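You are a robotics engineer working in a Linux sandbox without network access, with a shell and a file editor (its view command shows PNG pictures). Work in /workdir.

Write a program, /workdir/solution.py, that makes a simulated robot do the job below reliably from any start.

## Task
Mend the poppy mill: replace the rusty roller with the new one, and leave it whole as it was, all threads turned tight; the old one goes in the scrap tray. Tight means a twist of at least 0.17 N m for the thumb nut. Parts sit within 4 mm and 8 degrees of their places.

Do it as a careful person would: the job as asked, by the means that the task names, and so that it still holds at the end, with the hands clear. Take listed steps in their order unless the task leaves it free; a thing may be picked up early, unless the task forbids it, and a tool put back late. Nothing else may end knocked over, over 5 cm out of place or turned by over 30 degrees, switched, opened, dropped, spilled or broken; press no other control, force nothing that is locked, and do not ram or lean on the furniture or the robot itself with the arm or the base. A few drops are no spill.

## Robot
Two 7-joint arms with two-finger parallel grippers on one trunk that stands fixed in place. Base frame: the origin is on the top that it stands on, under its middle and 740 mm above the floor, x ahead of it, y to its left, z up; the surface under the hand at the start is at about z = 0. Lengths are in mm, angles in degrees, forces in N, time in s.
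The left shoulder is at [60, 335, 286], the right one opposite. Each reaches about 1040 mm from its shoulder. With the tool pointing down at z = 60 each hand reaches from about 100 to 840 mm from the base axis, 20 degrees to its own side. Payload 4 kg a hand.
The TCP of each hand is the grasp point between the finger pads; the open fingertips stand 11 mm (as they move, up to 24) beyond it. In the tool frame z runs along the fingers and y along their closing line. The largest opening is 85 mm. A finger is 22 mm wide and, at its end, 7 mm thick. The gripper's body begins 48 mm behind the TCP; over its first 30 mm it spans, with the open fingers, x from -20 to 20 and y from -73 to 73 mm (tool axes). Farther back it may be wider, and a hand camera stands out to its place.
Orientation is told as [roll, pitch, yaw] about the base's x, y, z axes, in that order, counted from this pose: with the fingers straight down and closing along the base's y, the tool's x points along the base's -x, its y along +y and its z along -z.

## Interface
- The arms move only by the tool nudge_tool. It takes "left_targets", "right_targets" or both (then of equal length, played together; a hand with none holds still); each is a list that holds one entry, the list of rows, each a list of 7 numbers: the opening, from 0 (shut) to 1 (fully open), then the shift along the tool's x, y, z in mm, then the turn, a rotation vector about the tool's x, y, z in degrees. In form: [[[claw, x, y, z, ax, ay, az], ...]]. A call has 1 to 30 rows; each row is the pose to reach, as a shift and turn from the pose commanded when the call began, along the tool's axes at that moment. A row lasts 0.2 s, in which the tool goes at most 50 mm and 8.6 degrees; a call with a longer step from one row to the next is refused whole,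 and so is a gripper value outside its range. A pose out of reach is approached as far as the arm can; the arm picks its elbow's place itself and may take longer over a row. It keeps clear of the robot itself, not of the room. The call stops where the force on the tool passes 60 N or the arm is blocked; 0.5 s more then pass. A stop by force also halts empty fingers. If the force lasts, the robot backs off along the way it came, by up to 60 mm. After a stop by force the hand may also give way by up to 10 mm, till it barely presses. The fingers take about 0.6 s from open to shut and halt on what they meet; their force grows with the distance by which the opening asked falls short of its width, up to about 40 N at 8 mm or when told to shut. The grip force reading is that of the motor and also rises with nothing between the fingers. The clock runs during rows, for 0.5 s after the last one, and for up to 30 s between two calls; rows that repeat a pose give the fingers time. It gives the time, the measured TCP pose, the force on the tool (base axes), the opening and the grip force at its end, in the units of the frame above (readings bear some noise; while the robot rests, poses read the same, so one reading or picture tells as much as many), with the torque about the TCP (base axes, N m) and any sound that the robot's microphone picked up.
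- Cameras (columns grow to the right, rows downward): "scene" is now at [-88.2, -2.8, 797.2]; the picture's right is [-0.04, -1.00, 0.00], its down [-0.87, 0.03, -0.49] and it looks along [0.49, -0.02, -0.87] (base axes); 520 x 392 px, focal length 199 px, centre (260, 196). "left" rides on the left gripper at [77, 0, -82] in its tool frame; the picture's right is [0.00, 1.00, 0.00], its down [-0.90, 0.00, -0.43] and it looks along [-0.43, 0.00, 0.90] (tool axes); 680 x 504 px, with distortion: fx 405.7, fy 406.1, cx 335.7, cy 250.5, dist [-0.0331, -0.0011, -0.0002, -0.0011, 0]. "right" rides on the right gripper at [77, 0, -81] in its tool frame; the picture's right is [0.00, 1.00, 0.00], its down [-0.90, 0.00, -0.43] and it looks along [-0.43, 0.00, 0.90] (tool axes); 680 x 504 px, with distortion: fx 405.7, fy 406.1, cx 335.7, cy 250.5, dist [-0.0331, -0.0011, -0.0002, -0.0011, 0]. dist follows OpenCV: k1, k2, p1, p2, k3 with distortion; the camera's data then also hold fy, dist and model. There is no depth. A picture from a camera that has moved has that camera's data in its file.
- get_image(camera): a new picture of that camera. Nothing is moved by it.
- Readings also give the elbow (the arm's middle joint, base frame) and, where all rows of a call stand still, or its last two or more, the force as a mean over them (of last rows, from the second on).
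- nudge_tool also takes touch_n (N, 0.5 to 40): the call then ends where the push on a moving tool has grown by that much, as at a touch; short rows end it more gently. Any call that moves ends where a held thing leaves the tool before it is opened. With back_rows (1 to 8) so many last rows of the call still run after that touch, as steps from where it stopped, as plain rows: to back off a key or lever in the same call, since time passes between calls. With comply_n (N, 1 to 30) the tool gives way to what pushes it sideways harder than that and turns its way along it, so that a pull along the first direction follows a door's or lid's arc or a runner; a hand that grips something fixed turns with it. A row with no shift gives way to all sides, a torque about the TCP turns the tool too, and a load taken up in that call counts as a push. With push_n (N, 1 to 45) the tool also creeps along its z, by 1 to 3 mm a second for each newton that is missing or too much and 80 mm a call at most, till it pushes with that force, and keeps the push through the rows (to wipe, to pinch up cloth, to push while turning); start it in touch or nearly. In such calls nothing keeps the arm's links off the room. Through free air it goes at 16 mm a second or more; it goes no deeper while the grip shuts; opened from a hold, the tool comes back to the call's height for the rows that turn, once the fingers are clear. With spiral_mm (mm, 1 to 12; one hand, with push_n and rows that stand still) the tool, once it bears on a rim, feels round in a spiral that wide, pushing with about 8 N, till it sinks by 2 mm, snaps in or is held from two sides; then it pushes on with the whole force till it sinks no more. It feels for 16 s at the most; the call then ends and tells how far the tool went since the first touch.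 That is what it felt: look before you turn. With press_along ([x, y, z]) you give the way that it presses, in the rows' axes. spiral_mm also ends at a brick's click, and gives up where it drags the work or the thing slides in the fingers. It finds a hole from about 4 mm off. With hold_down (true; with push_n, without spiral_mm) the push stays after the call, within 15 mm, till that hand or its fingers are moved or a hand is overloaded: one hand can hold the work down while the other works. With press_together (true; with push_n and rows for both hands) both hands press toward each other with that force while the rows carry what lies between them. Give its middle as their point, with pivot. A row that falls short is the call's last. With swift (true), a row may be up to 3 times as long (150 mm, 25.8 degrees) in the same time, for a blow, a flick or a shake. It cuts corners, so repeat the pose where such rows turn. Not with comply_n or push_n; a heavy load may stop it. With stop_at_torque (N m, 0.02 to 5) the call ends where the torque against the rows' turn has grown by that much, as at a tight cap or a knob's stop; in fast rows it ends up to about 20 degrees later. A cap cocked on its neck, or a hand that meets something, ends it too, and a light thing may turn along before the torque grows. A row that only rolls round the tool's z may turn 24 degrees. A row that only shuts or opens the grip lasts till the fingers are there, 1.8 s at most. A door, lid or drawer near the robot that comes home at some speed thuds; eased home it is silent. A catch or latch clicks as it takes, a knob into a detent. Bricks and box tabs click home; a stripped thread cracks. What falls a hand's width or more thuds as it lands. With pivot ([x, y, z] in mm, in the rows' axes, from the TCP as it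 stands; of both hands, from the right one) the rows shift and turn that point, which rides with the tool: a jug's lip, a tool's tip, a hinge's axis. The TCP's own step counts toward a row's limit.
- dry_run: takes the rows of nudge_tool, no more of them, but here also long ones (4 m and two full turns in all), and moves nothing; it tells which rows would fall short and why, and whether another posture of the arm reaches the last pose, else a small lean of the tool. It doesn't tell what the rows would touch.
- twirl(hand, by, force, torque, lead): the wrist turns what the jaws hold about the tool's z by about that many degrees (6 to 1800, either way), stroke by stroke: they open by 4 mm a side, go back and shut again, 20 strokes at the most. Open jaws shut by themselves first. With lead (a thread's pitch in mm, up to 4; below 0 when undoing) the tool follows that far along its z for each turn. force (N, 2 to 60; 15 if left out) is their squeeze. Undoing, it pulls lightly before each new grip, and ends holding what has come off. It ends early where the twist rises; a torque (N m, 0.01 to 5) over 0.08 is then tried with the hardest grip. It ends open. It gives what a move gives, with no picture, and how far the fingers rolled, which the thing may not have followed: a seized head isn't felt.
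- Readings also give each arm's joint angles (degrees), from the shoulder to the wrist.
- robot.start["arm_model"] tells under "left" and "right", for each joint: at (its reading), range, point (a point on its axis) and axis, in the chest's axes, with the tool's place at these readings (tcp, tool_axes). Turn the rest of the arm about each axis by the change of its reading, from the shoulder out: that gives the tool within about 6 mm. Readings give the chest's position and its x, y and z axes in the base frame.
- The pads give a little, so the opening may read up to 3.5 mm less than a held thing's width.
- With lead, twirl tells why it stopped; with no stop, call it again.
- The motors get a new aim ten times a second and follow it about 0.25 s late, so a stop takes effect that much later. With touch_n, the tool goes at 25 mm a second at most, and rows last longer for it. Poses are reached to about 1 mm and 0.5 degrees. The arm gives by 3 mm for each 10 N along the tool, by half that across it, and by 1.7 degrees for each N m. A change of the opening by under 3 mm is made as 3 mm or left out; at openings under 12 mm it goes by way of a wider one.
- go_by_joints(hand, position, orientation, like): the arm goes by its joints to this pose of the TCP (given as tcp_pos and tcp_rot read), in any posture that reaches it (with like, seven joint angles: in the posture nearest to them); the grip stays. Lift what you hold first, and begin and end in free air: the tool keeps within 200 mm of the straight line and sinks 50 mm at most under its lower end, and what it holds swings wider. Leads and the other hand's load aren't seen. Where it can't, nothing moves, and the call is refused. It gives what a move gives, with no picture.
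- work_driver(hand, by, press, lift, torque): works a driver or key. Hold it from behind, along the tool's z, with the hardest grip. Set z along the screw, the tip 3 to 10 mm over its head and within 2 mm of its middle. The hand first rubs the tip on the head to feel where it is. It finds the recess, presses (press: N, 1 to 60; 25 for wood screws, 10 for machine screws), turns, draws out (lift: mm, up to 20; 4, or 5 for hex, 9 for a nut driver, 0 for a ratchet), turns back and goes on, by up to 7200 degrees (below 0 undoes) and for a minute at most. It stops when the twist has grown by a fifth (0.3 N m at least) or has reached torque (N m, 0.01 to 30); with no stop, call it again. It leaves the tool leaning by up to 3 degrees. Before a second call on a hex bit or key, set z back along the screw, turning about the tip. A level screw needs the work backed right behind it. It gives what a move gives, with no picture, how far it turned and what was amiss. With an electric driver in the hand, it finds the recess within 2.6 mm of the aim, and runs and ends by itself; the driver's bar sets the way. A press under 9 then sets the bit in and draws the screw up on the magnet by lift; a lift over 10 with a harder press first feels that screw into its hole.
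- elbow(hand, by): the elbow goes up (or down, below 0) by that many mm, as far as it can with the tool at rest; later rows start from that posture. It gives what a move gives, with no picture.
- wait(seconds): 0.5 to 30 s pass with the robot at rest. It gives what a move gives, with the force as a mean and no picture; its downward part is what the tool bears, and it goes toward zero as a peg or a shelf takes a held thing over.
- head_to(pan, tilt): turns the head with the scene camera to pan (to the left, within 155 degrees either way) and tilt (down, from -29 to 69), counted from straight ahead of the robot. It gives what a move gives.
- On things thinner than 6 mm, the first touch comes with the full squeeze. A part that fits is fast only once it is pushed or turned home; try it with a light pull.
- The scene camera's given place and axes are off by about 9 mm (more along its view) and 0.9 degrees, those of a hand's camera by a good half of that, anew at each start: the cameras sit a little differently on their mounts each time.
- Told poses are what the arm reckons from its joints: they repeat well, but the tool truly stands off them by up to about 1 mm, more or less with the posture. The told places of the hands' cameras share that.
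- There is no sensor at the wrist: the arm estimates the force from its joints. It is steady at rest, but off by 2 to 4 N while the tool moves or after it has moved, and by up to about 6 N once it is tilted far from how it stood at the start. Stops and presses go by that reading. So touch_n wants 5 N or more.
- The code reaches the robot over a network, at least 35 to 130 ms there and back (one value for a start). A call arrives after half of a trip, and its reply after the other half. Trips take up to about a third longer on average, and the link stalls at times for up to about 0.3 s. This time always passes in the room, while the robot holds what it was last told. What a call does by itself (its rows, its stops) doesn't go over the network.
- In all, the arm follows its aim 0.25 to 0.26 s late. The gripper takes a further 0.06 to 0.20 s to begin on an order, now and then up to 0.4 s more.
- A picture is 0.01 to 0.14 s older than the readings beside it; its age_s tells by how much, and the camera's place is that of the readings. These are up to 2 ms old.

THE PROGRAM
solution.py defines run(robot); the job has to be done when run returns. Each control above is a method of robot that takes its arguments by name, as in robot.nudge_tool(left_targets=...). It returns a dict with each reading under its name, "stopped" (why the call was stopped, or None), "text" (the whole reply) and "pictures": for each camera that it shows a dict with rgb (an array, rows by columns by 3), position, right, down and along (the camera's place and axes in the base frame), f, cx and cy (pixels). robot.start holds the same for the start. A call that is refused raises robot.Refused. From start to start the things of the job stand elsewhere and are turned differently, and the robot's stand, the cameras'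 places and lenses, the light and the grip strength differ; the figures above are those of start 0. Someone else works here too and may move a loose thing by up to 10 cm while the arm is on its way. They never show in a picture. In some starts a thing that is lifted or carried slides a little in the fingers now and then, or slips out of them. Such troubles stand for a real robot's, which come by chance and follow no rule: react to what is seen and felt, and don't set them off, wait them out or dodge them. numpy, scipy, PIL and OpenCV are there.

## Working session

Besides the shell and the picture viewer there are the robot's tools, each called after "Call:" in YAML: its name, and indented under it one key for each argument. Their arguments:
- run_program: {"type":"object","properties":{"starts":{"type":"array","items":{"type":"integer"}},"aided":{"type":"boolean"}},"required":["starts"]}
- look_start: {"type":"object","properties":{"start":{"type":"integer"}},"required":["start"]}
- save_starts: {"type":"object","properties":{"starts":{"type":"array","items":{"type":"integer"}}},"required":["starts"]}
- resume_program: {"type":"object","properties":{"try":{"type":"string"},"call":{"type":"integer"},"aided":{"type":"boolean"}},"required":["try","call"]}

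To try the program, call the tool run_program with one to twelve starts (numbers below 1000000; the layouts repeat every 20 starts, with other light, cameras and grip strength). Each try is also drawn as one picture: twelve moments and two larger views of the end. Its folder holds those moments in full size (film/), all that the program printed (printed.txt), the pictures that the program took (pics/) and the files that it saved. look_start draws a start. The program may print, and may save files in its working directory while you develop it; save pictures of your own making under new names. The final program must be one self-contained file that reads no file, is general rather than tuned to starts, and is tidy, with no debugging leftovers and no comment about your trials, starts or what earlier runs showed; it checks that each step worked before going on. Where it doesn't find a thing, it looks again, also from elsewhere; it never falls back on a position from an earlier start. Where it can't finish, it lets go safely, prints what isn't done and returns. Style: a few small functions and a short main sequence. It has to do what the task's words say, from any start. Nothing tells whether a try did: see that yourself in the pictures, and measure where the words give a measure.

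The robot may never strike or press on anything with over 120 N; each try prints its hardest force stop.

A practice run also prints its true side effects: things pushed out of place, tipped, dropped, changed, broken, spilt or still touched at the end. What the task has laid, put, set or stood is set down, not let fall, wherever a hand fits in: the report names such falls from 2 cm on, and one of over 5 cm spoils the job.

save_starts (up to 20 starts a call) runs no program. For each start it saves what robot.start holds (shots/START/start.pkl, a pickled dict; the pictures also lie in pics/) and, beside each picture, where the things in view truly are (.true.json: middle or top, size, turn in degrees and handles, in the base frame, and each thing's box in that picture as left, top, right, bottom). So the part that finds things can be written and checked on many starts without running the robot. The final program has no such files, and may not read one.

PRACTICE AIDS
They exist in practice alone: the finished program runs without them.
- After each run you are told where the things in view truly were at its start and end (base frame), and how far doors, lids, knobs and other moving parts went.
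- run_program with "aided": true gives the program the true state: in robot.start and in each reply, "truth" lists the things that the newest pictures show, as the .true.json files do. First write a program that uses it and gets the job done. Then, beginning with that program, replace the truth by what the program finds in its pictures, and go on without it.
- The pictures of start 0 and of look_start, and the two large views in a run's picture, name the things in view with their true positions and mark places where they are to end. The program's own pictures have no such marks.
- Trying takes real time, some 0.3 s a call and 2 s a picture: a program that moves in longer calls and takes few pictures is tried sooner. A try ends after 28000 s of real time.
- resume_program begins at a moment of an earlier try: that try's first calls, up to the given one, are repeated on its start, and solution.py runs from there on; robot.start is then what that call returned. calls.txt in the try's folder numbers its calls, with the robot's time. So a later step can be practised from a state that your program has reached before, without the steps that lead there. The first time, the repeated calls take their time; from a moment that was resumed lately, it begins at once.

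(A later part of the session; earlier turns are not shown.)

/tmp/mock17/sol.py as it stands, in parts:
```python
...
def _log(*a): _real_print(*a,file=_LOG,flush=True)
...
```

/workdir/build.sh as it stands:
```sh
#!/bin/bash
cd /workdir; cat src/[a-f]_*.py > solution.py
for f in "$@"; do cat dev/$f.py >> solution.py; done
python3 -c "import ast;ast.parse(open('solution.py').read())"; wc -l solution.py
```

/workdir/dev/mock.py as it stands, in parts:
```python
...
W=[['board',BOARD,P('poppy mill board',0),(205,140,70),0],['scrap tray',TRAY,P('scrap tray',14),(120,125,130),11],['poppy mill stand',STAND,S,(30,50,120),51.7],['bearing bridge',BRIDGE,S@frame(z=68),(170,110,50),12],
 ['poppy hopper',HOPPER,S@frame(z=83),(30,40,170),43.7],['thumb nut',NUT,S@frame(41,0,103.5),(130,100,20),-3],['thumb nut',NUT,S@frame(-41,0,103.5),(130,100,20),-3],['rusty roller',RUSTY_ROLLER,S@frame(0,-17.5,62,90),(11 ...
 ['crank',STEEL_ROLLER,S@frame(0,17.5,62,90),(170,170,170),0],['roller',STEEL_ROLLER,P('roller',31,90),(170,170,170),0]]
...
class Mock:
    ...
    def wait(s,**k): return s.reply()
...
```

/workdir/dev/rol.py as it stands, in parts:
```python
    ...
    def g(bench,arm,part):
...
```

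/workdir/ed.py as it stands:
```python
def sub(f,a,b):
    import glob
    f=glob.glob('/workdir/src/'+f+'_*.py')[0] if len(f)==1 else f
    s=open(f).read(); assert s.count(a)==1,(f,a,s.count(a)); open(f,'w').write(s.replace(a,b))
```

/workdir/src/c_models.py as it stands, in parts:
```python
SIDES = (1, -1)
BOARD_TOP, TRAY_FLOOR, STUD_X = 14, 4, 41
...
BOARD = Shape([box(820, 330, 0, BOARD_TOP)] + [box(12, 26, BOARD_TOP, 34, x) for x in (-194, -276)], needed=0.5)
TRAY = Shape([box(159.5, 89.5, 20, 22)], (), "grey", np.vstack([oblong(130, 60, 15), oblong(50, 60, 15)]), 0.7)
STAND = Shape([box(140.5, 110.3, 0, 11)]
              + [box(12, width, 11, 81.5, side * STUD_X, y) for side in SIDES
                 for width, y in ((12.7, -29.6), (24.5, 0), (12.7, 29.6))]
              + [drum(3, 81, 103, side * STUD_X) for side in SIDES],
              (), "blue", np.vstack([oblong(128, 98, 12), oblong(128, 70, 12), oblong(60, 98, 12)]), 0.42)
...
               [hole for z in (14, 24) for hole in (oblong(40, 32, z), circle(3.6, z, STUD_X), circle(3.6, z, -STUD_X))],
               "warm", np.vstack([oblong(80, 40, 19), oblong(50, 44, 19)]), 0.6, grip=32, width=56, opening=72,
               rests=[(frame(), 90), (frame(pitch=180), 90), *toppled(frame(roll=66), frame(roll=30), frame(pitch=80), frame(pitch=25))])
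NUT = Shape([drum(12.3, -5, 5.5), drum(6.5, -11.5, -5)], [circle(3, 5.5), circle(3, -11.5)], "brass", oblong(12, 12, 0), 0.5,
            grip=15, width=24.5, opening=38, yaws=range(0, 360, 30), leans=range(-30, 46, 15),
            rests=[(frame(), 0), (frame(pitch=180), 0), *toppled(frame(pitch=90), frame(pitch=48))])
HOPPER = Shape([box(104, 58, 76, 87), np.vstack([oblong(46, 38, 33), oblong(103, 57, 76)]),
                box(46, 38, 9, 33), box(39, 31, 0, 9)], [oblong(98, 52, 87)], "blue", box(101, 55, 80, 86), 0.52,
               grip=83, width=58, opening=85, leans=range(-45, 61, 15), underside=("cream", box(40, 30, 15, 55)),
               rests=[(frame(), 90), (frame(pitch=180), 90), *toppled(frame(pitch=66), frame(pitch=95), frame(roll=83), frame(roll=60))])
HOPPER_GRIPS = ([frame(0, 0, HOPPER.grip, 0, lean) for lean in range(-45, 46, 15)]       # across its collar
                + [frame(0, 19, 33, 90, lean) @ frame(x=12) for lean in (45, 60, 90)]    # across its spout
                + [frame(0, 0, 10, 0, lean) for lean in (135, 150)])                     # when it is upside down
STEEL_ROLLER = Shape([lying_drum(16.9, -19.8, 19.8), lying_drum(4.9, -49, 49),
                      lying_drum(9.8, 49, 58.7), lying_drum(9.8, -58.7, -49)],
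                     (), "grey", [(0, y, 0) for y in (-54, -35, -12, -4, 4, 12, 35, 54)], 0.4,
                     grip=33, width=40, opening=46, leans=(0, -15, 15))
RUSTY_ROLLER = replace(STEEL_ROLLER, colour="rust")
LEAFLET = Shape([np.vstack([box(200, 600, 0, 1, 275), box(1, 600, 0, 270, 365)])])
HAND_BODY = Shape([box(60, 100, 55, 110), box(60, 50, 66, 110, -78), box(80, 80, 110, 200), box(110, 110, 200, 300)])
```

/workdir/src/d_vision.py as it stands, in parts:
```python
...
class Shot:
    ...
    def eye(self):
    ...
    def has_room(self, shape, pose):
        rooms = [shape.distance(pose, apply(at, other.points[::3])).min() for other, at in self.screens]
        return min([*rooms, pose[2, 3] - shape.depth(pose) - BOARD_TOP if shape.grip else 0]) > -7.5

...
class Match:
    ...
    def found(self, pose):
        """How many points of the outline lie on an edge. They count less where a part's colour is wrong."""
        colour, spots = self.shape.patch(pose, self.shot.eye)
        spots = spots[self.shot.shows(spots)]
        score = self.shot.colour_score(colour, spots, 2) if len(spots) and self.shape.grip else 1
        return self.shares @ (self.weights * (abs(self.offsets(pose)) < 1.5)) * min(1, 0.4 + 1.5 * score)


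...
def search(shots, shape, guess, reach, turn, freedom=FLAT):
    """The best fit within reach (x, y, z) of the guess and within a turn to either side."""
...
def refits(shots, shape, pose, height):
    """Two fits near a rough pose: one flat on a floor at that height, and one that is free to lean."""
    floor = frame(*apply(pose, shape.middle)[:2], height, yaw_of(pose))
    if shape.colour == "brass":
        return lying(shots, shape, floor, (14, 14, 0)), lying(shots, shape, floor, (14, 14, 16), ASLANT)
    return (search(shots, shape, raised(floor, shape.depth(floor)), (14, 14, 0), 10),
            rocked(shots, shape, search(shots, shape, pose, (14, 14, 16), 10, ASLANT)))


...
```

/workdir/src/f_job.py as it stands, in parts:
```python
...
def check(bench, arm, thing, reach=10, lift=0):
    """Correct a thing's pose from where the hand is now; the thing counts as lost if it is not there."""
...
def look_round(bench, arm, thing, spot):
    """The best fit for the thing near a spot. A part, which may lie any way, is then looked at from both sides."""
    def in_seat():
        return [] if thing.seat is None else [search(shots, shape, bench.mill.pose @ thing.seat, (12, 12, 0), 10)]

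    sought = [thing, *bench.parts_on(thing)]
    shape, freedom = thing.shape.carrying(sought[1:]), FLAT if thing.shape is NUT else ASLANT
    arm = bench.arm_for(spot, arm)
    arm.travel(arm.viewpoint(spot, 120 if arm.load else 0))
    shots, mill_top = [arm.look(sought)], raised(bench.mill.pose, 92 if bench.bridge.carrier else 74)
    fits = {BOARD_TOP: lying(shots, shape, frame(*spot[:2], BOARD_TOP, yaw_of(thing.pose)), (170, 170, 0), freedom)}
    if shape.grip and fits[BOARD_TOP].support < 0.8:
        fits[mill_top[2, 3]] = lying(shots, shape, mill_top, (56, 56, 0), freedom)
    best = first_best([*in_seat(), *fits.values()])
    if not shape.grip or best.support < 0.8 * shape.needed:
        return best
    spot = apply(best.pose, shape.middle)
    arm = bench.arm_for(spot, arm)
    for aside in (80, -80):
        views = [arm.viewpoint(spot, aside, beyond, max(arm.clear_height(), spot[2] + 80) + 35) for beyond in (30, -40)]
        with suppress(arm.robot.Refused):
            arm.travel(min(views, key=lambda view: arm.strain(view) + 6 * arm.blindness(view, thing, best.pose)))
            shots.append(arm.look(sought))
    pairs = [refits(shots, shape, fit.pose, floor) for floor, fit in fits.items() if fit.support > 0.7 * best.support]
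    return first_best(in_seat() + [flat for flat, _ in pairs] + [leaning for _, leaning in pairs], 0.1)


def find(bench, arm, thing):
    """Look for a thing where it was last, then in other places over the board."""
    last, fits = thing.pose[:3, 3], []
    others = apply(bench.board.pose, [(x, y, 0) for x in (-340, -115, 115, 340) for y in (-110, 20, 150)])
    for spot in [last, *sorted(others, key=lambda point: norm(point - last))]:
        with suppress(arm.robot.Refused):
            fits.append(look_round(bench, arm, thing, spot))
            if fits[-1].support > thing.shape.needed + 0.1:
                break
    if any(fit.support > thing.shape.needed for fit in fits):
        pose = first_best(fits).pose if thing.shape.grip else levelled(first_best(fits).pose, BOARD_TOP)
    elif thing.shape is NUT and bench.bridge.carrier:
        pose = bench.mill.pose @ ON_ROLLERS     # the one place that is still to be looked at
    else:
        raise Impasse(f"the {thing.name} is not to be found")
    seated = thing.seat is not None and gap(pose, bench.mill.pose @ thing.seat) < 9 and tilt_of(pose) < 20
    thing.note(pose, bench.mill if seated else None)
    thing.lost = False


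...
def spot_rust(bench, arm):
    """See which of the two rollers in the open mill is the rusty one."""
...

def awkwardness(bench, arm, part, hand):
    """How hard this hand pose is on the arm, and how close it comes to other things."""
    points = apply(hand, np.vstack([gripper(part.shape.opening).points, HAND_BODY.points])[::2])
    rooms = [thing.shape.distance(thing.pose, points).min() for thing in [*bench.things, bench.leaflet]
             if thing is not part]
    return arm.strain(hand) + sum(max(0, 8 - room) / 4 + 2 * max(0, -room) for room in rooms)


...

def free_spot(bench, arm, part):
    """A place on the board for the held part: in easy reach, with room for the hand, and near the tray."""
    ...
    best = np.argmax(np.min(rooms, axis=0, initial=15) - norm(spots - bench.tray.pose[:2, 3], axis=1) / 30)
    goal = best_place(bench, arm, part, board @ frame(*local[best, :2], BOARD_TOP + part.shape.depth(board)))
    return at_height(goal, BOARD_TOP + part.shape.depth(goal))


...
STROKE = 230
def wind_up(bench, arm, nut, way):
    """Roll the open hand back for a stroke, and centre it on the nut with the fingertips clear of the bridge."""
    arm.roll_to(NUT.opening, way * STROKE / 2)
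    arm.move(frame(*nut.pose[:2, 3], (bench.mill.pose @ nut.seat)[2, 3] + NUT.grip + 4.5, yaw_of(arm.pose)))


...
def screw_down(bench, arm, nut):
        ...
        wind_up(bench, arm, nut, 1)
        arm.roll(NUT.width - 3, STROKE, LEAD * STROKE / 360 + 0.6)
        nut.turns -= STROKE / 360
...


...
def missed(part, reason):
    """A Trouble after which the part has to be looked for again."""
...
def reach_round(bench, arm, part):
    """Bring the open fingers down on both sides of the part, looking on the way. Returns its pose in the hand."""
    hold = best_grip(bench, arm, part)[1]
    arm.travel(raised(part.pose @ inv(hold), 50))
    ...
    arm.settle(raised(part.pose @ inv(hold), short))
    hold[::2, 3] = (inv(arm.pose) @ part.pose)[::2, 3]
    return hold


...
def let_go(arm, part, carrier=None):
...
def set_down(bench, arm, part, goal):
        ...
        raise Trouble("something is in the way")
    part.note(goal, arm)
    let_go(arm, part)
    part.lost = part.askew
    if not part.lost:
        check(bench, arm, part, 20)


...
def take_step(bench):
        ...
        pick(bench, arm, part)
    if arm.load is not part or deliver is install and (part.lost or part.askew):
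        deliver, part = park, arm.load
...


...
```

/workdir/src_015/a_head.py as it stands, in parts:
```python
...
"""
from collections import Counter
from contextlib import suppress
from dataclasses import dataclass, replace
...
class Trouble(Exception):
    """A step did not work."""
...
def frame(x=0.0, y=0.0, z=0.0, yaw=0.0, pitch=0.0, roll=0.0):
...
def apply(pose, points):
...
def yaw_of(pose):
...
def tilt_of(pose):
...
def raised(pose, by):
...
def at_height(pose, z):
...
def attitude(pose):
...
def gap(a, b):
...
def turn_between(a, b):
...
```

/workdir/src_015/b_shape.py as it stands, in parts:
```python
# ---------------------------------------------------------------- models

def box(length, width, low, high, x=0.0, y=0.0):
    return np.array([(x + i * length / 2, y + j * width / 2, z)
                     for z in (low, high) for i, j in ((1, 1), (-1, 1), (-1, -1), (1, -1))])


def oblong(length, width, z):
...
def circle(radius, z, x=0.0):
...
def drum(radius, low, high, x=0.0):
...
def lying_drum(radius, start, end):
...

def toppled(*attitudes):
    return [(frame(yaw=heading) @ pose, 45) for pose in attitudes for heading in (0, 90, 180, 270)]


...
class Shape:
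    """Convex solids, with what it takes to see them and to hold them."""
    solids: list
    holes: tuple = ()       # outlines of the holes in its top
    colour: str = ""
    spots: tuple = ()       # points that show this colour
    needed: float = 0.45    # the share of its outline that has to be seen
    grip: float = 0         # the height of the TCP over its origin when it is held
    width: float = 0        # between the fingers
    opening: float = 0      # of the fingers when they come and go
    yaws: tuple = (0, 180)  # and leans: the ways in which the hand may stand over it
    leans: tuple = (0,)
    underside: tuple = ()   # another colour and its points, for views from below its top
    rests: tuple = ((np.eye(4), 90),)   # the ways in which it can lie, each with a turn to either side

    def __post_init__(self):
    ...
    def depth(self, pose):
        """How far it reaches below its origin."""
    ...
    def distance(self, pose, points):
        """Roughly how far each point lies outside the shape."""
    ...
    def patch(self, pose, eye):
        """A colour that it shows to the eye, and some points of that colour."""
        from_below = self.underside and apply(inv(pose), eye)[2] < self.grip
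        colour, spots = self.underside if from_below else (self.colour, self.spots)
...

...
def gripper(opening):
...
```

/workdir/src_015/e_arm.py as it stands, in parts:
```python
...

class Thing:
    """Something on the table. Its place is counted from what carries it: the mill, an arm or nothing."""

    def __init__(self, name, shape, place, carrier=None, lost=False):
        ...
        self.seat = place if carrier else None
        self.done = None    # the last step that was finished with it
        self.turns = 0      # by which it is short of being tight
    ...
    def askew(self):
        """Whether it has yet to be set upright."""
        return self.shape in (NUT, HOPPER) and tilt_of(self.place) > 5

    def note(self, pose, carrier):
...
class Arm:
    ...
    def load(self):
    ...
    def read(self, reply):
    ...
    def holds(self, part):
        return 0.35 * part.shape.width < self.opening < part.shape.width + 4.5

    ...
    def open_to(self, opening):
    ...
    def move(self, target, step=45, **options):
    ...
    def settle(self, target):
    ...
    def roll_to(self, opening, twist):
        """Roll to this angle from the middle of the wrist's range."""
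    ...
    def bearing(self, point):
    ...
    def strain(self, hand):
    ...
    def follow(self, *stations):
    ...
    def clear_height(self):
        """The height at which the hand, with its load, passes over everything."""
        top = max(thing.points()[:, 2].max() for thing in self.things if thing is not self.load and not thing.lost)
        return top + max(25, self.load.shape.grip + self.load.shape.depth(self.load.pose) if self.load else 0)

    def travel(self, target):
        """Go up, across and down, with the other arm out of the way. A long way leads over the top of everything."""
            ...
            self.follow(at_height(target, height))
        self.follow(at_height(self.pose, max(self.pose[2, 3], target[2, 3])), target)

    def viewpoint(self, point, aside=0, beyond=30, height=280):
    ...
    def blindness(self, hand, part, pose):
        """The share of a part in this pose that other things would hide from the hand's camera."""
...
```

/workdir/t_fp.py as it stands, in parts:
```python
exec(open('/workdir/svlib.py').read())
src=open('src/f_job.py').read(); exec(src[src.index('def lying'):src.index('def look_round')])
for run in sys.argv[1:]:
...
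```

```bash
cd /workdir; python3 - <<'E'
from ed import sub
sub('a','from collections import Counter\n','from collections import Counter, namedtuple\n')
sub('b','''def toppled(*attitudes):
    return [(frame(yaw=heading) @ pose, 45) for pose in attitudes for heading in (0, 90, 180, 270)]
''','''def tilted(pitches, rolls=()):
    return [frame(pitch=pitch) for pitch in pitches] + [frame(roll=roll) for roll in rolls]


def toppled(pitches, rolls=()):
    return [(frame(yaw=heading) @ pose, 45) for pose in tilted(pitches, rolls) for heading in (0, 90, 180, 270)]


def pinches(place, leans, back, width, opening):
    """Grips that close along the y of a place on a part, with the TCP that far back from it."""
    return [Grip(place @ lean @ frame(z=back), width, opening) for lean in tilted(leans)]
''')
sub('b','''# ---------------------------------------------------------------- models

''','''# ---------------------------------------------------------------- models

Grip = namedtuple("Grip", "hand width opening")


''')
sub('b','''    holes: tuple = ()       # outlines of the holes in its top
    colour: str = ""
    spots: tuple = ()       # points that show this colour
    needed: float = 0.45    # the share of its outline that has to be seen
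    grip: float = 0         # the height of the TCP over its origin when it is held
    width: float = 0        # between the fingers
    opening: float = 0      # of the fingers when they come and go
    yaws: tuple = (0, 180)  # and leans: the ways in which the hand may stand over it
    leans: tuple = (0,)
    underside: tuple = ()   # another colour and its points, for views from below its top
    rests: tuple = ((np.eye(4), 90),)   # the ways in which it can lie, each with a turn to either side
''','''    holes: tuple = ()                   # their outlines
    colour: str = ""
    spots: tuple = ()                   # points that show this colour
    underside: tuple = ()               # another colour and its points, for views from below those spots
    needed: float = 0.45                # the share of its outline that has to be seen
    rests: tuple = ((frame(), 90),)     # the ways in which it can lie, each with a turn to either side
    yaws: tuple = (0, 180)              # the turns that leave it looking the same
    grips: tuple = ()
    leans: tuple = ()                   # the ways in which the hand may lean to set it right
''')
sub('b','''apply(inv(pose), eye)[2] < self.grip''','''apply(inv(pose), eye)[2] < self.spots[:, 2].mean()''')
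s=open('src/c_models.py').read()
s=s[:s.index('TRAY = ')]+'''TRAY = Shape([box(159.5, 89.5, 20, 22)],
             colour="grey", spots=np.vstack([oblong(130, 60, 15), oblong(50, 60, 15)]), needed=0.7)
STAND = Shape([box(140.5, 110.3, 0, 11)]
              + [box(12, width, 11, 81.5, side * STUD_X, y) for side in SIDES
                 for width, y in ((12.7, -29.6), (24.5, 0), (12.7, 29.6))]
              + [drum(3, 81, 103, side * STUD_X) for side in SIDES],
              colour="blue", spots=np.vstack([oblong(128, 98, 12), oblong(128, 70, 12), oblong(60, 98, 12)]),
              needed=0.42)
BRIDGE = Shape([box(100, 56, 14, 24)] + [box(10, 9.5, 0, 14, x, y) for x, y, _ in oblong(2 * STUD_X, 35.5, 0)],
               holes=[oblong(40, 32, z) for z in (14, 24)]
               + [circle(3.6, z, side * STUD_X) for z in (14, 24) for side in SIDES],
               colour="warm", spots=np.vstack([oblong(80, 40, 19), oblong(50, 44, 19)]), needed=0.55,
               rests=[(frame(), 90), (frame(pitch=180), 90), *toppled((25, 80), (30, 66))],
               grips=pinches(frame(z=19), [*range(-30, 31, 15), *range(120, 241, 15)], 13, 56, 72)
               + [grip for side in SIDES for grip in (
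                   *pinches(frame(side * 30, 0, 19, pitch=side * 90), range(-45, 46, 15), 13, 56, 72),  # near an end
                   *pinches(frame(0, side * 22, 19, roll=-side * 90), (-30, 0, 30), 13, 10, 28),        # by its edge
                   *pinches(frame(side * 35, 0, 19, 90), (0, 180), 13, 30, 44))],                       # by its hole
               leans=tilted(range(-45, 61, 15), (-60, -45, 45, 60)))
NUT = Shape([drum(12.3, -5, 5.5), drum(6.5, -11.5, -5)], holes=[circle(3, 5.5), circle(3, -11.5)],
            colour="brass", spots=oblong(12, 12, 0), needed=0.5,
            rests=[(frame(), 0), (frame(pitch=180), 0), *toppled((90, 48))], yaws=range(0, 360, 30),
            grips=pinches(frame(), range(-30, 46, 15), 15, 24.5, 38), leans=tilted(range(-30, 46, 15)))
HOPPER = Shape([box(104, 58, 76, 87), np.vstack([oblong(46, 38, 33), oblong(103, 57, 76)]),
                box(46, 38, 9, 33), box(39, 31, 0, 9)], holes=[oblong(98, 52, 87)],
               colour="blue", spots=box(101, 55, 80, 86), underside=("cream", box(40, 30, 15, 55)), needed=0.52,
               rests=[(frame(), 90), (frame(pitch=180), 90), *toppled((66, 95), (83, 60))],
               grips=pinches(frame(z=83), range(-45, 46, 15), 0, 58, 85)                             # by its collar
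               + [Grip(frame(0, 19, 33, 90, lean) @ frame(x=12), 58, 85) for lean in (45, 60, 90)]   # by its neck
               + pinches(frame(z=10), (135, 150), 0, 58, 85),                                        # by its spout
               leans=tilted(range(-45, 61, 15)))
STEEL_ROLLER = Shape([lying_drum(16.9, -19.8, 19.8), lying_drum(4.9, -49, 49),
                      lying_drum(9.8, 49, 58.7), lying_drum(9.8, -58.7, -49)],
                     colour="grey", spots=[(0, y, 0) for y in (-54, -35, -12, -4, 4, 12, 35, 54)], needed=0.4,
                     rests=[(frame(), 90), *toppled((), (30, 60))],
                     grips=pinches(frame(), (0, -15, 15), 33, 40, 46)
                     + pinches(frame(yaw=90), range(-45, 46, 15), 15, 34, 54),
                     leans=tilted(range(-30, 46, 15)))
'''+s[s.index('RUSTY_ROLLER = '):]
open('src/c_models.py','w').write(s)
sub('d','if shape.grip else 0','if shape.grips else 0')
sub('d','and self.shape.grip else','and self.shape.grips else')
sub('e','''class Thing:
''','''def askew(shape, hold):
    """Whether a part that is held like this has to be set down and taken anew before it can go to its place."""
    upright, square = tilt_of(hold) < 5, abs(hold[1, 1]) > 0.9
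    return not (upright if shape is NUT else square if shape in (STEEL_ROLLER, RUSTY_ROLLER) else upright and square)


class Thing:
''')
sub('e','''        self.done = None    # the last''','''        self.grip = shape.grips[0] if shape.grips else None
        self.done = None    # the last''')
sub('e','''        """Whether it has yet to be set upright."""
        return self.shape in (NUT, HOPPER) and tilt_of(self.place) > 5
''','''        return askew(self.shape, self.place)
''')
sub('e','0.35 * part.shape.width < self.opening < part.shape.width + 4.5','0.35 * part.grip.width < self.opening < part.grip.width + 4.5')
sub('e','''self.load.shape.grip + self.load.shape.depth(self.load.pose) if self.load else 0)''','''gap(self.pose, self.load.pose) + self.load.shape.depth(self.load.pose) if self.load else 0)''')
sub('e','def travel(self, target):','def travel(self, target, opening=None):')
sub('e','''        self.follow(at_height(self.pose, max(self.pose[2, 3], target[2, 3])), target)
''','''        self.follow(at_height(self.pose, max(self.pose[2, 3], target[2, 3])))
        self.open_to(opening or self.asked)
        self.follow(target)
''')
s=open('src/f_job.py').read()
s=s.replace('shape.grip and fits','shape.grips and fits').replace('not shape.grip or','not shape.grips or').replace('if thing.shape.grip else','if thing.shape.grips else')
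a,b=s.index('def awkwardness'),s.index('def free_spot')
s=s[:a]+'''def clearances(bench, part, hand, opening):
    """How far a hand in this pose stays from each of the other things."""
    points = apply(hand, np.vstack([gripper(opening).points, HAND_BODY.points])[::2])
    others = [thing for thing in [*bench.things, bench.leaflet] if thing is not part]
    return [thing.shape.distance(thing.pose, points).min() for thing in others]


def awkwardness(bench, arm, part, hand, opening):
    """How hard this hand pose is on the arm, and how close it comes to other things."""
    rooms = clearances(bench, part, hand, opening)
    return arm.strain(hand) + sum(max(0, 8 - room) / 4 + 2 * max(0, -room) for room in rooms)


def slant(pose):
    """How far a part that is let go like this is from being upright. Short of its side it would only fall back."""
    return tilt_of(pose) if tilt_of(pose) < 110 else 330 - tilt_of(pose)


def approaches(part):
    """The grips that can take the part, with the hand's poses. A fallen nut is taken across its head or its ends."""
    shape, pose = part.shape, part.pose
    fallen = shape is NUT and tilt_of(pose) > 20
    base = frame(*pose[:3, 3], np.degrees(np.arctan2(pose[1, 2], pose[0, 2]))) if fallen else pose
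    floor = pose[2, 3] - shape.depth(pose) + 1.5
    for yaw, grip in product(shape.yaws, shape.grips):
        hand = base @ frame(yaw=yaw) @ grip.hand
        if not (fallen and 0.2 < abs(hand[:3, 1] @ pose[:3, 2]) < 0.95 or part.carrier and askew(shape, grip.hand)):
            yield grip, at_height(hand, max(hand[2, 3], floor + gripper(grip.width).depth(hand)))


def best_grip(bench, arm, part):
    """The least cost of taking the part with this arm, with the grip and the part's pose in the hand.

    A fallen part is best taken with the hand leaning one way, so that leaning the other way sets it upright.
    """
    options = []
    for grip, hand in approaches(part):
        hold = inv(hand) @ part.pose
        cost = awkwardness(bench, arm, part, hand, grip.opening) + 4 * askew(part.shape, hold)
        if not part.carrier:
            cost += 6 * arm.blindness(hand, part, part.pose) ** 2
        if tilt_of(part.pose) > 20:
            cost += min((tilt_of(lean) / 45) ** 4 + slant(lean @ hold) / 12 for lean in part.shape.leans)
        else:
            cost += tilt_of(hold) / 4
            if part.shape in (BRIDGE, HOPPER):
                cost += arm.strain(bench.mill.pose @ part.seat @ inv(hold))
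        options.append((cost, grip, hold))
    return min(options, key=lambda option: option[0])


def best_place(bench, arm, part, pose):
    """Of the poses that are as good as this one for the held part, the one that suits the arm best."""
    def cost(goal):
        hand = goal @ inv(part.place)
        return slant(goal if part.askew else hand) / 3 + awkwardness(bench, arm, part, hand, part.grip.opening)

    shape = part.shape
    yaws, leans = (NUT.yaws, shape.leans) if part.askew else (shape.yaws, tilted((0, -15, 15)))
    goals = [pose @ frame(yaw=yaw) @ lean @ attitude(part.place) for yaw, lean in product(yaws, leans)
             if part.askew or not askew(shape, lean)]
    return min((at_height(goal, BOARD_TOP + shape.depth(goal)) if part.askew else goal for goal in goals), key=cost)


'''+s[b:]
open('src/f_job.py','w').write(s)
sub('f','''    goal = best_place(bench, arm, part, board @ frame(*local[best, :2], BOARD_TOP + part.shape.depth(board)))
    return at_height(goal, BOARD_TOP + part.shape.depth(goal))
''','''    return best_place(bench, arm, part, board @ frame(*local[best, :2], BOARD_TOP + part.shape.depth(board)))
''')
sub('f','''    arm.roll_to(NUT.opening, way * STROKE / 2)
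    arm.move(frame(*nut.pose[:2, 3], (bench.mill.pose @ nut.seat)[2, 3] + NUT.grip + 4.5, yaw_of(arm.pose)))''','''    arm.roll_to(nut.grip.opening, way * STROKE / 2)
    arm.move(frame(*nut.pose[:2, 3], (bench.mill.pose @ nut.seat @ nut.grip.hand)[2, 3] + 4.5, yaw_of(arm.pose)))''')
sub('f','NUT.width - 3','nut.grip.width - 3')
s=open('src/f_job.py').read()
a,b=s.index('    hold = best_grip(bench, arm, part)[1]'),s.index('    hold[::2, 3] =')
s=s[:a]+'''    def hand(back):
        return part.pose @ inv(hold) @ frame(z=back)

    _, part.grip, hold = best_grip(bench, arm, part)
    back = next((back for back in (30, 60, 90)
                 if part.carrier or min(clearances(bench, part, hand(back), part.grip.opening)) > 3), 120)
    arm.travel(hand(back + 20), part.grip.opening)
    if part.carrier:
        check(bench, arm, part.carrier)
    check(bench, arm, part)
    arm.settle(hand(back))
    short = (inv(hand(0)) @ arm.pose)[2, 3] + 0.5 if arm.move(hand(0), step=5, touch_n=10) else 0
    if short > (7 if part.shape is NUT else 4.5):
        raise missed(part, "the fingers met something on the way down")
    check(bench, arm, part, 3)
    arm.settle(hand(short))
'''+s[b:]
s=s.replace('part.shape.opening','part.grip.opening').replace('deliver is install and (part.lost or part.askew)','part.lost or part.askew')
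open('src/f_job.py','w').write(s)
E
sed -i 's/part.shape.opening/part.grip.opening/' dev/*.py; grep -n 'shape.grip\b\|shape.width\|NUT.grip\|\.opening' dev/*.py src/*.py | cut -c1-140; cat dev/mock.py
```

```text
dev/base.py:11:        s.note(robot.start if hand+'_opening' in robot.start else robot.wait(seconds=.5)); s.claw = min(1, s.opening/85)
dev/base.py:22:        s.opening = r[h+'_opening']; s.force = np.array(r[h+'_wrist_force']); s.torque=np.array(r[h+'_ft_torque'])
dev/base.py:27:        print(tag, s.hand[0], 't',s.last['time_s'],'rt',int(time.time()-T0), s.p, s.rpy, 'o', s.opening, 'g', s.gf, 'F', s.fo
dev/base.py:49:        pic=dict(r['pictures'][s.hand]); pic.update(tag=tag,hand=s.hand,p=s.p,R=s.R,truth=r.get('truth'),opening=s.opening)
dev/drop.py:6:    part.note(part.pose,None); part.lost=True; arm.open_to(part.grip.opening); arm.robot.wait(seconds=2); _log('DROPPED',part.
dev/dropnut.py:6:    part.note(part.pose,None); part.lost=True; arm.open_to(part.grip.opening); arm.robot.wait(seconds=2); _log('DROPPED',pa
dev/e3.py:22:            if R.opening<28: break
dev/e6.py:9:    print('ST',name,tag,s.last['time_s'],'z',s.p[2],'o',s.opening,[(np.round(s.R.T@(np.array(x['centre'])-s.p)).tolist(),round((
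dev/e6.py:10:    return s.opening>10 and not s.last['stopped']
dev/hop.py:6:    part.note(part.pose,None); part.lost=True; part.done=None; arm.open_to(part.grip.opening); arm.robot.wait(seconds=2); _log(
dev/rol.py:15:            part.note(part.pose,None); part.lost=True; arm.open_to(part.grip.opening); arm.robot.wait(seconds=1); _log('DROPPE
dev/trace.py:29:    _pickle.dump(dict(shot.picture,rgb=cv2.imencode('.jpg',shot.picture['rgb'][...,::-1],[1,97,7,0x111111])[1],mount=self.mo
src/e_arm.py:54:        self.opening, self.joints = reply[self.name + "_opening"], reply[self.name + "_joint angles"]
src/e_arm.py:63:        return 0.35 * part.grip.width < self.opening < part.grip.width + 4.5
src/e_arm.py:174:        return Shot(picture, self.mount, self.screens(sought) + [(gripper(self.opening), self.pose)])
src/f_job.py:194:        cost = awkwardness(bench, arm, part, hand, grip.opening) + 4 * askew(part.shape, hold)
src/f_job.py:211:        return slant(goal if part.askew else hand) / 3 + awkwardness(bench, arm, part, hand, part.grip.opening)
src/f_job.py:244:    arm.roll_to(nut.grip.opening, way * STROKE / 2)
src/f_job.py:296:                 if part.carrier or min(clearances(bench, part, hand(back), part.grip.opening)) > 3), 120)
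src/f_job.py:297:    arm.travel(hand(back + 20), part.grip.opening)
src/f_job.py:335:    arm.open_to(part.grip.opening)
src/f_job.py:448:                    arm.open_to(max(arm.asked, part.grip.opening))
"""offline logic test: python3 dev/mock.py START [fault seed]"""
import os,sys; os.environ['OMP_NUM_THREADS']='1'; os.environ['OPENBLAS_NUM_THREADS']='1'
import glob,json,pickle
n=int(sys.argv[1]); os.makedirs(f'/tmp/mock{n}',exist_ok=True); os.chdir(f'/tmp/mock{n}')
src=''.join(open(f).read() for f in sorted(glob.glob('/workdir/src/[a-f]_*.py')))+open('/workdir/dev/trace.py').read()+(open('/workdir/dev/'+os.environ['X']+'.py').read() if 'X' in os.environ else ''); open('sol.py','w').write(src)
exec(compile(src,'sol.py','exec')); cv2.setNumThreads(1)
rng=np.random.default_rng(int(sys.argv[2]) if len(sys.argv)>2 else n); FAULT=len(sys.argv)>2
st=pickle.load(open(f'/workdir/shots/{n}/start.pkl','rb')); TR={t['name']:t for t in json.load(open(f'/workdir/shots/{n}/pics/000_scene.true.json'))['things'] if 'centre' in t}
def P(name,z,a=0): return frame(*TR[name]['centre'][:2],z,TR[name]['yaw']+a)
S=P('poppy mill stand',14)
W=[['board',BOARD,P('poppy mill board',0),(205,140,70),0],['scrap tray',TRAY,P('scrap tray',14),(120,125,130),11],['poppy mill stand',STAND,S,(30,50,120),51.7],['bearing bridge',BRIDGE,S@frame(z=68),(170,110,50),12],
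 ['poppy hopper',HOPPER,S@frame(z=83),(30,40,170),43.7],['thumb nut',NUT,S@frame(41,0,103.5),(130,100,20),-3],['thumb nut',NUT,S@frame(-41,0,103.5),(130,100,20),-3],['rusty roller',RUSTY_ROLLER,S@frame(0,-17.5,62,90),(110,45,20),0],
 ['crank',STEEL_ROLLER,S@frame(0,17.5,62,90),(170,170,170),0],['roller',STEEL_ROLLER,P('roller',31,90),(170,170,170),0]]
def render(pic,C):
    pic=dict(pic,right=C[:3,0],down=C[:3,1],along=C[:3,2],position=C[:3,3]); h,w=pic['rgb'].shape[:2]; pic.pop('dist',0); pic.pop('fy',0)
    im=np.zeros((h,w,3),np.float32)+(215,195,130); zb=np.full((h,w),1e9); X,Y=np.meshgrid((np.arange(w)-pic['cx'])/pic['f'],(np.arange(h)-pic['cy'])/pic['f'])
    def pr(q): return q[:,:2]/np.maximum(q[:,2:],5)*pic['f']+(pic['cx'],pic['cy'])
    for name,sh,T,col,_ in W:
        L=inv(C)@T
        for sol,pl in list(zip(sh.solids,sh.planes))+[(np.vstack([q+(0,0,.05),q-(0,0,1)]),None) for q in sh.holes]:
            k=1 if pl is not None else .4
            if pl is None: pl=np.unique(ConvexHull(sol).equations.round(5),axis=0)
            px=pr(apply(L,sol)); a=np.clip(px.min(0)-1,0,(w,h)).astype(int); b=np.clip(px.max(0)+2,0,(w,h)).astype(int); sl=np.s_[a[1]:b[1],a[0]:b[0]]
            if (b-a).min()<1: continue
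            N=pl[:,:3]@L[:3,:3].T; d=pl[:,3]-N@L[:3,3]; s=X[sl][...,None]*N[:,0]+Y[sl][...,None]*N[:,1]+N[:,2]+1e-9; t=-d/s
            tin=np.where(s<0,t,0); z=tin.max(2); hit=(z<np.where(s>0,t,1e9).min(2))&(z<zb[sl])&(z>0)
            shade=(.65+(pl[:,:3]@T[:3,:3].T)@(.15,.1,.35))[tin.argmax(2)]*k
            zb[sl][hit]=z[hit]; im[sl][hit]=shade[hit][:,None]*col
    pic['rgb']=np.uint8(np.clip(cv2.GaussianBlur(im,(0,0),.7)+rng.normal(0,2,im.shape),0,255)); return pic
def floor(w):
    p=apply(inv(W[2][2]),w[2][:3,3]); sh=w[1]
    if sh is NUT and norm(p[:2])<9: return 88+sh.depth(w[2])
    if abs(p[0])<50 and abs(p[1])<30:
        seats={NUT:(41,0,123.5),BRIDGE:(0,0,82),HOPPER:(0,0,97)}.get(sh,(0,17.5,76))
        return seats[2]+(0 if norm(abs(p[:2])-seats[:2])<1.2 else 6)
    p=apply(inv(W[1][2]),w[2][:3,3]); return 14+sh.depth(w[2])+4*(abs(p[0])<74 and abs(p[1])<39)
class Mock:
    class Refused(Exception): pass
    def __init__(s):
        s.start=st; s.t=0; s.H={h:frame(*st[h+'_tcp_pos'],*st[h+'_tcp_rot'][::-1]) for h in ('left','right')}; s.o={h:85 for h in s.H}; s.held={h:None for h in s.H}; s.thread={5:2190,6:2190}
        s.C={h:np.vstack([np.transpose([p[k] for k in ('right','down','along','position')]),[0,0,0,1]]) for h,p in st['pictures'].items()}
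        for h in s.H: s.C[h]=inv(s.H[h])@s.C[h]
        s.E={h:frame(*rng.normal(0,(3,3,7,.2,.3,.3))) for h in s.C}
    def reply(s,stopped=None,text=''):
        r=dict(stopped=stopped,text=text+(stopped or ''),time_s=s.t)
        for h,H in s.H.items(): r.update({h+'_tcp_pos':H[:3,3].round(1),h+'_tcp_rot':_six(H)[3:][::-1].round(1),h+'_opening':s.o[h],h+'_wrist_force':[0],h+'_ft_torque':[0,0,0],h+'_joint angles':s.joints(h)})
        return r
    def joints(s,h):
        sd=1 if h=='left' else -1; w=apply(s.H[h],(0,0,310))-(60,335*sd,286); tw=-sd*wrap(yaw_of(s.H[h])-np.degrees(np.arctan2(w[1],w[0]))-180)
        return [norm(w),0,.6*tw,0,0,0,.5*tw]
    def head_to(s,**k): return s.reply()
    def wait(s,**k): return s.reply()
    def get_image(s,camera):
        C=s.H.get(camera,np.eye(4))@s.C[camera]; p=render(st['pictures'][camera],C@s.E[camera]); p.update(right=C[:3,0],down=C[:3,1],along=C[:3,2],position=C[:3,3])
        return dict(pictures={camera:p},truth=[dict(name=w[0],centre=apply(w[2],(0,0,w[4])),tilt=tilt_of(w[2])) for w in W])
    def put(s,h,H):
        i=s.held[h]
        if i is not None: W[i][2]=H@inv(s.H[h])@W[i][2]
        s.H[h]=H
    def go_by_joints(s,hand,position,orientation,like): s.put(hand,frame(*position,*orientation[::-1])); s.t+=4; return s.reply()
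    def claw(s,h,o):
        i=s.held[h]
        if i is not None:
            if o>W[i][1].width:
                s.held[h]=None; s.o[h]=o
                if s.thread.get(i,0)<=0:
                    if i in s.thread:
                        T=W[i][2]; t=tilt_of(T); W[i][2]=frame(*T[:3,3],np.degrees(np.arctan2(T[1,2],T[0,2])),0 if t<25 else 48 if t<66 else 90 if t<118 else 180)
                    if i==4:
                        T=W[i][2]; u=T[2,:3]
                        if T[2,3]-floor(W[i])>15: W[i][2]=frame(*T[:2,3],0,rng.uniform(0,360))@[frame(pitch=66),frame(roll=83),frame(roll=83),frame(pitch=180)][rng.integers(4)]
                        elif tilt_of(T)<16: W[i][2]=levelled(T,T[2,3])
                        else: W[i][2]=frame(*T[:3,3],np.degrees(np.arctan2(T[1,2],T[0,2])))@(frame(pitch=66) if abs(u[0])>abs(u[1]) else frame(pitch=83)@frame(yaw=90))
                        _log('HOPPER tilt',round(tilt_of(T)),'->',round(tilt_of(W[i][2])))
                    if 'X' in os.environ and i in s.thread and W[i][2][2,3]>140: W[i][2]=W[2][2]@frame(3,1,100,rng.uniform(0,360),rng.choice([0,48,90,180]))
                    if W[i][2][2,3]-floor(W[i])>4: _log('FALL',W[i][0],W[i][2][2,3]-floor(W[i]))
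                    W[i][2]=at_height(W[i][2],floor(W[i]))
            return
        for i,w in enumerate(W):
            if w[1] is HOPPER and o<40 and s.o[h]>60 and any(gap(w[2]@frame(yaw=a)@g,s.H[h])<8 and norm(turn_between(w[2]@frame(yaw=a)@g,s.H[h]))<10 for g in HOPPER_GRIPS for a in (0,180)): s.held[h]=i; s.o[h]=57; return
            if w[1].grip and o<w[1].width<s.o[h] and norm((inv(s.H[h])@w[2])[:3,3]+(0,0,w[1].grip))<12: s.held[h]=i; s.o[h]=w[1].width; return
        s.o[h]=o
    def screw(s,i,a):
        s.thread[i]=float(np.clip(s.thread[i]+a,0,2190)); W[i][2]=at_height(W[i][2],123.5-s.thread[i]/365)
    def nudge_tool(s,touch_n=None,push_n=None,spiral_mm=None,**kw):
        (k,(rows,)),=[x for x in kw.items() if 'targets' in x[0]]; h=k[:-8]; rows=np.array(rows); assert len(rows)<=30
        d=np.diff(np.vstack([np.zeros(6),rows[:,1:]]),axis=0); assert norm(d[:,:3],axis=1).max()<=50 and norm(d[:,3:],axis=1).max()<=(8.6 if abs(d[:,3:5]).max()>0 else 24),d
        s.t+=.5+.2*len(rows); s.claw(h,rows[0,0]*85); r=rows[-1,1:]*(-1,1,-1,-1,1,-1); D=np.eye(4); D[:3,3]=r[:3]; D[:3,:3]=Rotation.from_rotvec(r[3:],degrees=True).as_matrix(); H=s.H[h]@D; i=s.held[h]
        if i in s.thread and floor(W[i])==123.5 and W[i][2][2,3]<124.5 and (abs(r[5])>20 or s.thread[i]>0):
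            if abs(r[5])>20: s.screw(i,-r[5]); s.H[h]=H
            return s.reply('touch' if touch_n else None)
        s.put(h,H)
        if FAULT and i is None and r[2]<-15 and rng.random()<.04:
            w=min([w for w in W[3:] if w[2][2,3]<33],key=lambda w:gap(w[2],H),default=None)
            if w: w[2]=frame(*rng.uniform(-40,40,2))@w[2]@frame(yaw=rng.uniform(-30,30)); _log('FAULT moved',w[0])
        if i is not None:
            w=W[i]
            if spiral_mm:
                p=apply(inv(W[2][2]),w[2][:3,3]); q=np.sign(p[:2])*{NUT:(41,0),BRIDGE:(0,0),HOPPER:(0,0)}.get(w[1],(0,17.5)); s.put(h,frame(*W[2][2][:2,:2]@(q-p[:2]),-20)@H)
            if w[2][2,3]<floor(w)-.3 and (r[2]<0 or spiral_mm): s.put(h,raised(s.H[h],floor(w)-w[2][2,3])); return s.reply('touch')
            if FAULT and r[2]>20 and rng.random()<(.15 if w[1] is NUT else .05):
                s.held[h]=None; s.o[h]=0; w[2]=at_height(w[2],floor(w)); _log('FAULT slip',w[0])
                if w[1] is NUT:
                    xy=apply(W[2][2],(rng.uniform(-70,70),rng.choice([-1,1])*rng.uniform(80,110),0))[:2] if floor(w)>40 else w[2][:2,3]
                    w[2]=frame(*xy,0,rng.uniform(0,360),rng.choice([0,48,90,90,180])); w[2]=at_height(w[2],floor(w))
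                if floor(w)<40: w[2]=frame(*rng.uniform(-15,15,2))@w[2]
                return s.reply('the held thing left the tool')
        return s.reply()
    def twirl(s,hand,by,**k):
        s.claw(hand,0); i=s.held[hand]
        if i is None: return s.reply(text='hold nothing')
        s.screw(i,by); s.claw(hand,37); s.t+=50; return s.reply(text='stopped: the twist at the wrist rose to the torque asked for'*(s.thread[i]>=2190))
run(Mock())
_real_print(n,'END',[(w[0][-6:],_f(_six(inv(W[2][2])@w[2])[:4],0)) for w in W[3:] if w[0] not in('crank','rusty roller')],'rusty',_f(_six(inv(W[1][2])@W[7][2])[:4],0))
```

```bash
cd /workdir; python3 - <<'E'
from ed import sub
sub('f','''        return slant(goal if part.askew else hand) / 3 + awkwardness(bench, arm, part, hand, part.grip.opening)
''','''        tilt = slant(goal if part.askew else inv(pose) @ hand)
        return tilt / 3 + awkwardness(bench, arm, part, hand, part.grip.opening)
''')
sub('f','''    part.note(goal, arm)
    let_go(arm, part)
    part.lost = part.askew
''','''    part.note(goal, arm)
    part.lost = part.askew
    let_go(arm, part)
''')
sub('d','''    return (search(shots, shape, raised(floor, shape.depth(floor)), (14, 14, 0), 10),
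''','''    flat = floor @ frame(roll=180 * (tilt_of(pose) > 90))
    return (search(shots, shape, raised(flat, shape.depth(flat)), (14, 14, 0), 10),
''')
s=open('dev/mock.py').read()
s=s.replace("if o>W[i][1].width:","if o>s.o[h]:")
a=s.index("            if w[1] is HOPPER and o<40"); b=s.index("        s.o[h]=o\n    def screw")
s=s[:a]+'''            for g in w[1].grips:
                if o<g.width<s.o[h] and (norm((inv(s.H[h])@w[2])[:3,3]+(0,0,15))<12 if w[1] is NUT else norm((inv(s.H[h])@w[2])[:3,3]+(0,0,33))<12 and g.width==40 or any(gap(w[2]@frame(yaw=a)@g.hand,s.H[h])<12 and norm(turn_between(w[2]@frame(yaw=a)@g.hand,s.H[h]))<10 for a in (0,180))): s.held[h]=i; s.o[h]=g.width; return
'''+s[b:]
s=s.replace("                    if 'X' in os.environ and i in s.thread","""                    if i==3:
                        T=W[i][2]; u=T[2,:3]; t=tilt_of(T); m=apply(T,BRIDGE.middle)
                        if T[2,3]-floor(W[i])>15: W[i][2]=W[2][2]@frame(rng.uniform(-50,50),rng.choice([-1,1])*rng.uniform(85,100),0,rng.uniform(-10,10)+180*rng.integers(2))@[frame(pitch=80),frame(roll=66),frame(pitch=180)][rng.integers(3)]
                        elif t<60 or t>110: W[i][2]=frame(*m,np.degrees(np.arctan2(T[1,0],T[0,0])),0,180*(t>90))
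                        _log('BRIDGE tilt',round(t),'->',round(tilt_of(W[i][2])))
                    if 'X' in os.environ and i in s.thread""")
open('dev/mock.py','w').write(s)
E
grep -n 'def yaw_of' -A2 src/a_head.py; grep -n 'def refits' -A10 src/d_vision.py
```

```text
42:def yaw_of(pose):
43-    return np.degrees(np.arctan2(pose[1, 0] - pose[0, 1], pose[0, 0] + pose[1, 1]))
44-
257:def refits(shots, shape, pose, height):
258-    """Two fits near a rough pose: one flat on a floor at that height, and one that is free to lean."""
259-    floor = frame(*apply(pose, shape.middle)[:2], height, yaw_of(pose))
260-    if shape.colour == "brass":
261-        return lying(shots, shape, floor, (14, 14, 0)), lying(shots, shape, floor, (14, 14, 16), ASLANT)
262-    flat = floor @ frame(roll=180 * (tilt_of(pose) > 90))
263-    return (search(shots, shape, raised(flat, shape.depth(flat)), (14, 14, 0), 10),
264-            rocked(shots, shape, search(shots, shape, pose, (14, 14, 16), 10, ASLANT)))
265-
266-
267-def solve_mount(fits):
```

```bash
cd /workdir; python3 - <<'E'
from ed import sub
sub('d','''    floor = frame(*apply(pose, shape.middle)[:2], height, yaw_of(pose))
''','''    flip = frame(roll=180 if tilt_of(pose) > 90 else 0)
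    floor = frame(*apply(pose, shape.middle)[:2], height, yaw_of(pose @ flip))
''')
sub('d','''    flat = floor @ frame(roll=180 * (tilt_of(pose) > 90))
    return (search(shots, shape, raised(flat, shape.depth(flat)), (14, 14, 0), 10),
''','''    return (search(shots, shape, raised(floor @ flip, shape.depth(flip)), (14, 14, 0), 10),
''')
E
cat > dev/bri.py <<'E'


# ================= dev: repeated bridge / roller drops =================
import os as _os
_rng=np.random.default_rng(int(_time.time()*1000)%100000); _LIMIT=int(_os.environ.get('LIM',2300)); _to_do=to_do; _step=[]; _roller=_rng.random()<.25
def _make():
    def drop(bench,arm,part):
        a=_rng.uniform(0,7); r=_rng.uniform(15,70); top=arm.clear_height()+62
        H=frame(*(bench.mill.pose[:2,3]+r*np.array([np.cos(a),np.sin(a)])),top-_rng.uniform(0,40),arm.bearing(bench.mill.pose[:2,3])+180+_rng.uniform(-70,70))
        arm.travel(H@frame(pitch=_rng.normal(0,2),roll=_rng.normal(0,1)))
        part.note(part.pose,None); part.lost=True; part.alarms=0; arm.misses=[]; arm.partner.misses=[]; arm.open_to(part.grip.opening); arm.robot.wait(seconds=1); _log('DROPPED',part.name,'rt%d'%(_time.time()-_T0))
        _step[:]=[(_make(),part)]; raise Trouble('dev drop')
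    return drop
def to_do(bench):
    d,p=_to_do(bench)[0]
    if not _step and p is (bench.old_roller if _roller else bench.bridge): _step[:]=[(_make(),p)]; _roller and spot_rust(bench,bench.main)
    return list(_step) or _to_do(bench)
def print(*a): _log('PRINT',*a)
E
(LIM=280 X=bri timeout 330 python3 dev/mock.py 3 > /tmp/o1 2>&1 &); LIM=280 X=bri timeout 330 python3 dev/mock.py 8 > /tmp/o2 2>&1; sleep 2; cat /tmp/o1 /tmp/o2; for m in 3 8; do grep 'PRINT\|BRIDGE\|FIND\|DROPP\|FALL\|Error\|END' /tmp/mock$m/log.txt | tail -n +5 | cut -c1-170; echo; done
```

```text
3 END [('bridge', '-221 22 0 -22'), ('hopper', '242 19 0 -22'), ('mb nut', '-74 146 12 69'), ('mb nut', '-161 -45 12 69'), ('roller', '-277 169 17 52')] rusty -217 28 68 123
8 END [('bridge', '36 99 21 -172'), ('hopper', '223 147 0 14'), ('mb nut', '-35 -144 12 106'), ('mb nut', '-160 -11 12 106'), ('roller', '-296 -48 17 -91')] rusty -251 6 62 76
BRIDGE tilt 0 -> 0
FALL bearing bridge 12.000000000000004
FALL rusty roller 99.18206518519938
DROPPED rusty roller rt39
PRINT On the way to drop the rusty roller: dev drop
   FIND rusty roller s38 1:87/4 29 21 84 r84/2 21 at 318.5 -54.4 82.0 48.5 1.6 -1.0 moved 5.8 -1.9 -99.0 -179.9 ERR -0.1 0.0 0.0 tilt1/6 cpu12.0
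FALL rusty roller 107.3314418225433
DROPPED rusty roller rt52
PRINT On the way to drop the rusty roller: dev drop
   FIND rusty roller s71 1:44/13 1:63/13 04 20 00 r00/14 07 1:40/5 1:48/21 09 14 19 r26/12 20 22 r30/16 05 1:36/6 1:57/7 20 25 32 r37/9 01 1:09/62 1:47/60 06 12 11 r14/54
PRINT Stopped: the rusty roller is not to be found. Not done: drop the rusty roller.
END rt210 cpu207

BRIDGE tilt 2 -> 66
DROPPED bridge rt36
PRINT On the way to drop the bridge: dev drop
   FIND bridge s33 1:85/66 22 14 92 r92/66 19 at 245.8 -2.2 34.7 -113.9 -0.0 66.2 moved -41.3 -44.3 -110.9 -31.6 ERR -0.0 0.0 0.1 tilt66/65 cpu25.6
BRIDGE tilt 30 -> 0
FALL bearing bridge 21.608124611978397
   FIND bridge s38 1:100/2 00 99 99 r99/0 00 at 209.8 -148.0 14.0 -2.1 0.0 0.0 moved 0.1 -10.8 -6.8 -0.0 ERR -0.1 0.0 0.0 tilt0/0 cpu24.3
BRIDGE tilt 2 -> 66
DROPPED bridge rt90
PRINT On the way to drop the bridge: dev drop
   FIND bridge s43 1:75/66 1:42/11 25 19 76 r76/66 17 at 267.3 45.0 34.6 79.2 0.0 66.1 moved -125.0 24.0 -132.5 82.4 ERR -0.1 0.0 0.1 tilt66/65 cpu36.0
BRIDGE tilt 30 -> 0
FALL bearing bridge 31.28238168372671
   FIND bridge s48 1:99/2 00 97 97 r97/0 00 at 203.9 -141.7 14.0 -65.4 0.0 0.0 moved -7.9 -13.6 -15.1 -6.5 ERR 0.0 0.0 0.0 tilt0/0 cpu22.8
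BRIDGE tilt 2 -> 66
DROPPED bridge rt153
PRINT On the way to drop the bridge: dev drop
   FIND bridge s53 1:89/66 28 19 92 r92/66 11 at 422.6 -61.7 34.3 -103.7 -0.0 66.1 moved -49.4 60.6 -137.9 87.4 ERR 0.1 0.1 -0.2 tilt66/66 cpu24.5
BRIDGE tilt 30 -> 0
FALL bearing bridge 21.62473458482701
   FIND bridge s58 1:100/2 00 99 99 r99/0 00 at 209.8 -147.7 14.0 -2.1 0.0 0.0 moved 0.0 -10.6 -6.9 -0.0 ERR -0.1 0.0 -0.0 tilt0/0 cpu24.5
BRIDGE tilt 3 -> 80
DROPPED bridge rt206
PRINT On the way to drop the bridge: dev drop
   FIND bridge s63 1:89/80 29 14 94 r94/80 15 at 265.9 21.5 60.9 71.0 80.0 -0.1 moved -47.4 83.5 -99.4 35.8 ERR -0.0 0.0 0.0 tilt80/80 cpu23.5
BRIDGE tilt 0 -> 0
FALL bearing bridge 12.055177985244047
   FIND bridge s68 1:99/1 00 99 99 r99/0 00 at 209.9 -142.0 14.0 148.0 0.0 0.0 moved 0.1 0.1 -0.0 0.0 ERR 0.0 -0.0 0.0 tilt0/0 cpu23.8
BRIDGE tilt 2 -> 66
DROPPED bridge rt257
PRINT On the way to drop the bridge: dev drop
   FIND bridge s71 1:76/66 1:37/32 29 at 362.8 35.6 163.8 165.1 -1.4 -0.6 moved 0.0 0.0 0.0 -0.0 ERR -38.4 -133.4 136.4 tilt1/65 cpu30.6
PRINT real time budget
END rt288 cpu285
```

```bash
cd /workdir; sed -i "s/_LIMIT=int(_os.environ.get('LIM',2300))/_LIMIT=2400/; /^import os as _os/d" dev/bri.py; ./build.sh trace bri; rm -rf src_016; cp -r src src_016
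```

```text
1269 solution.py
```

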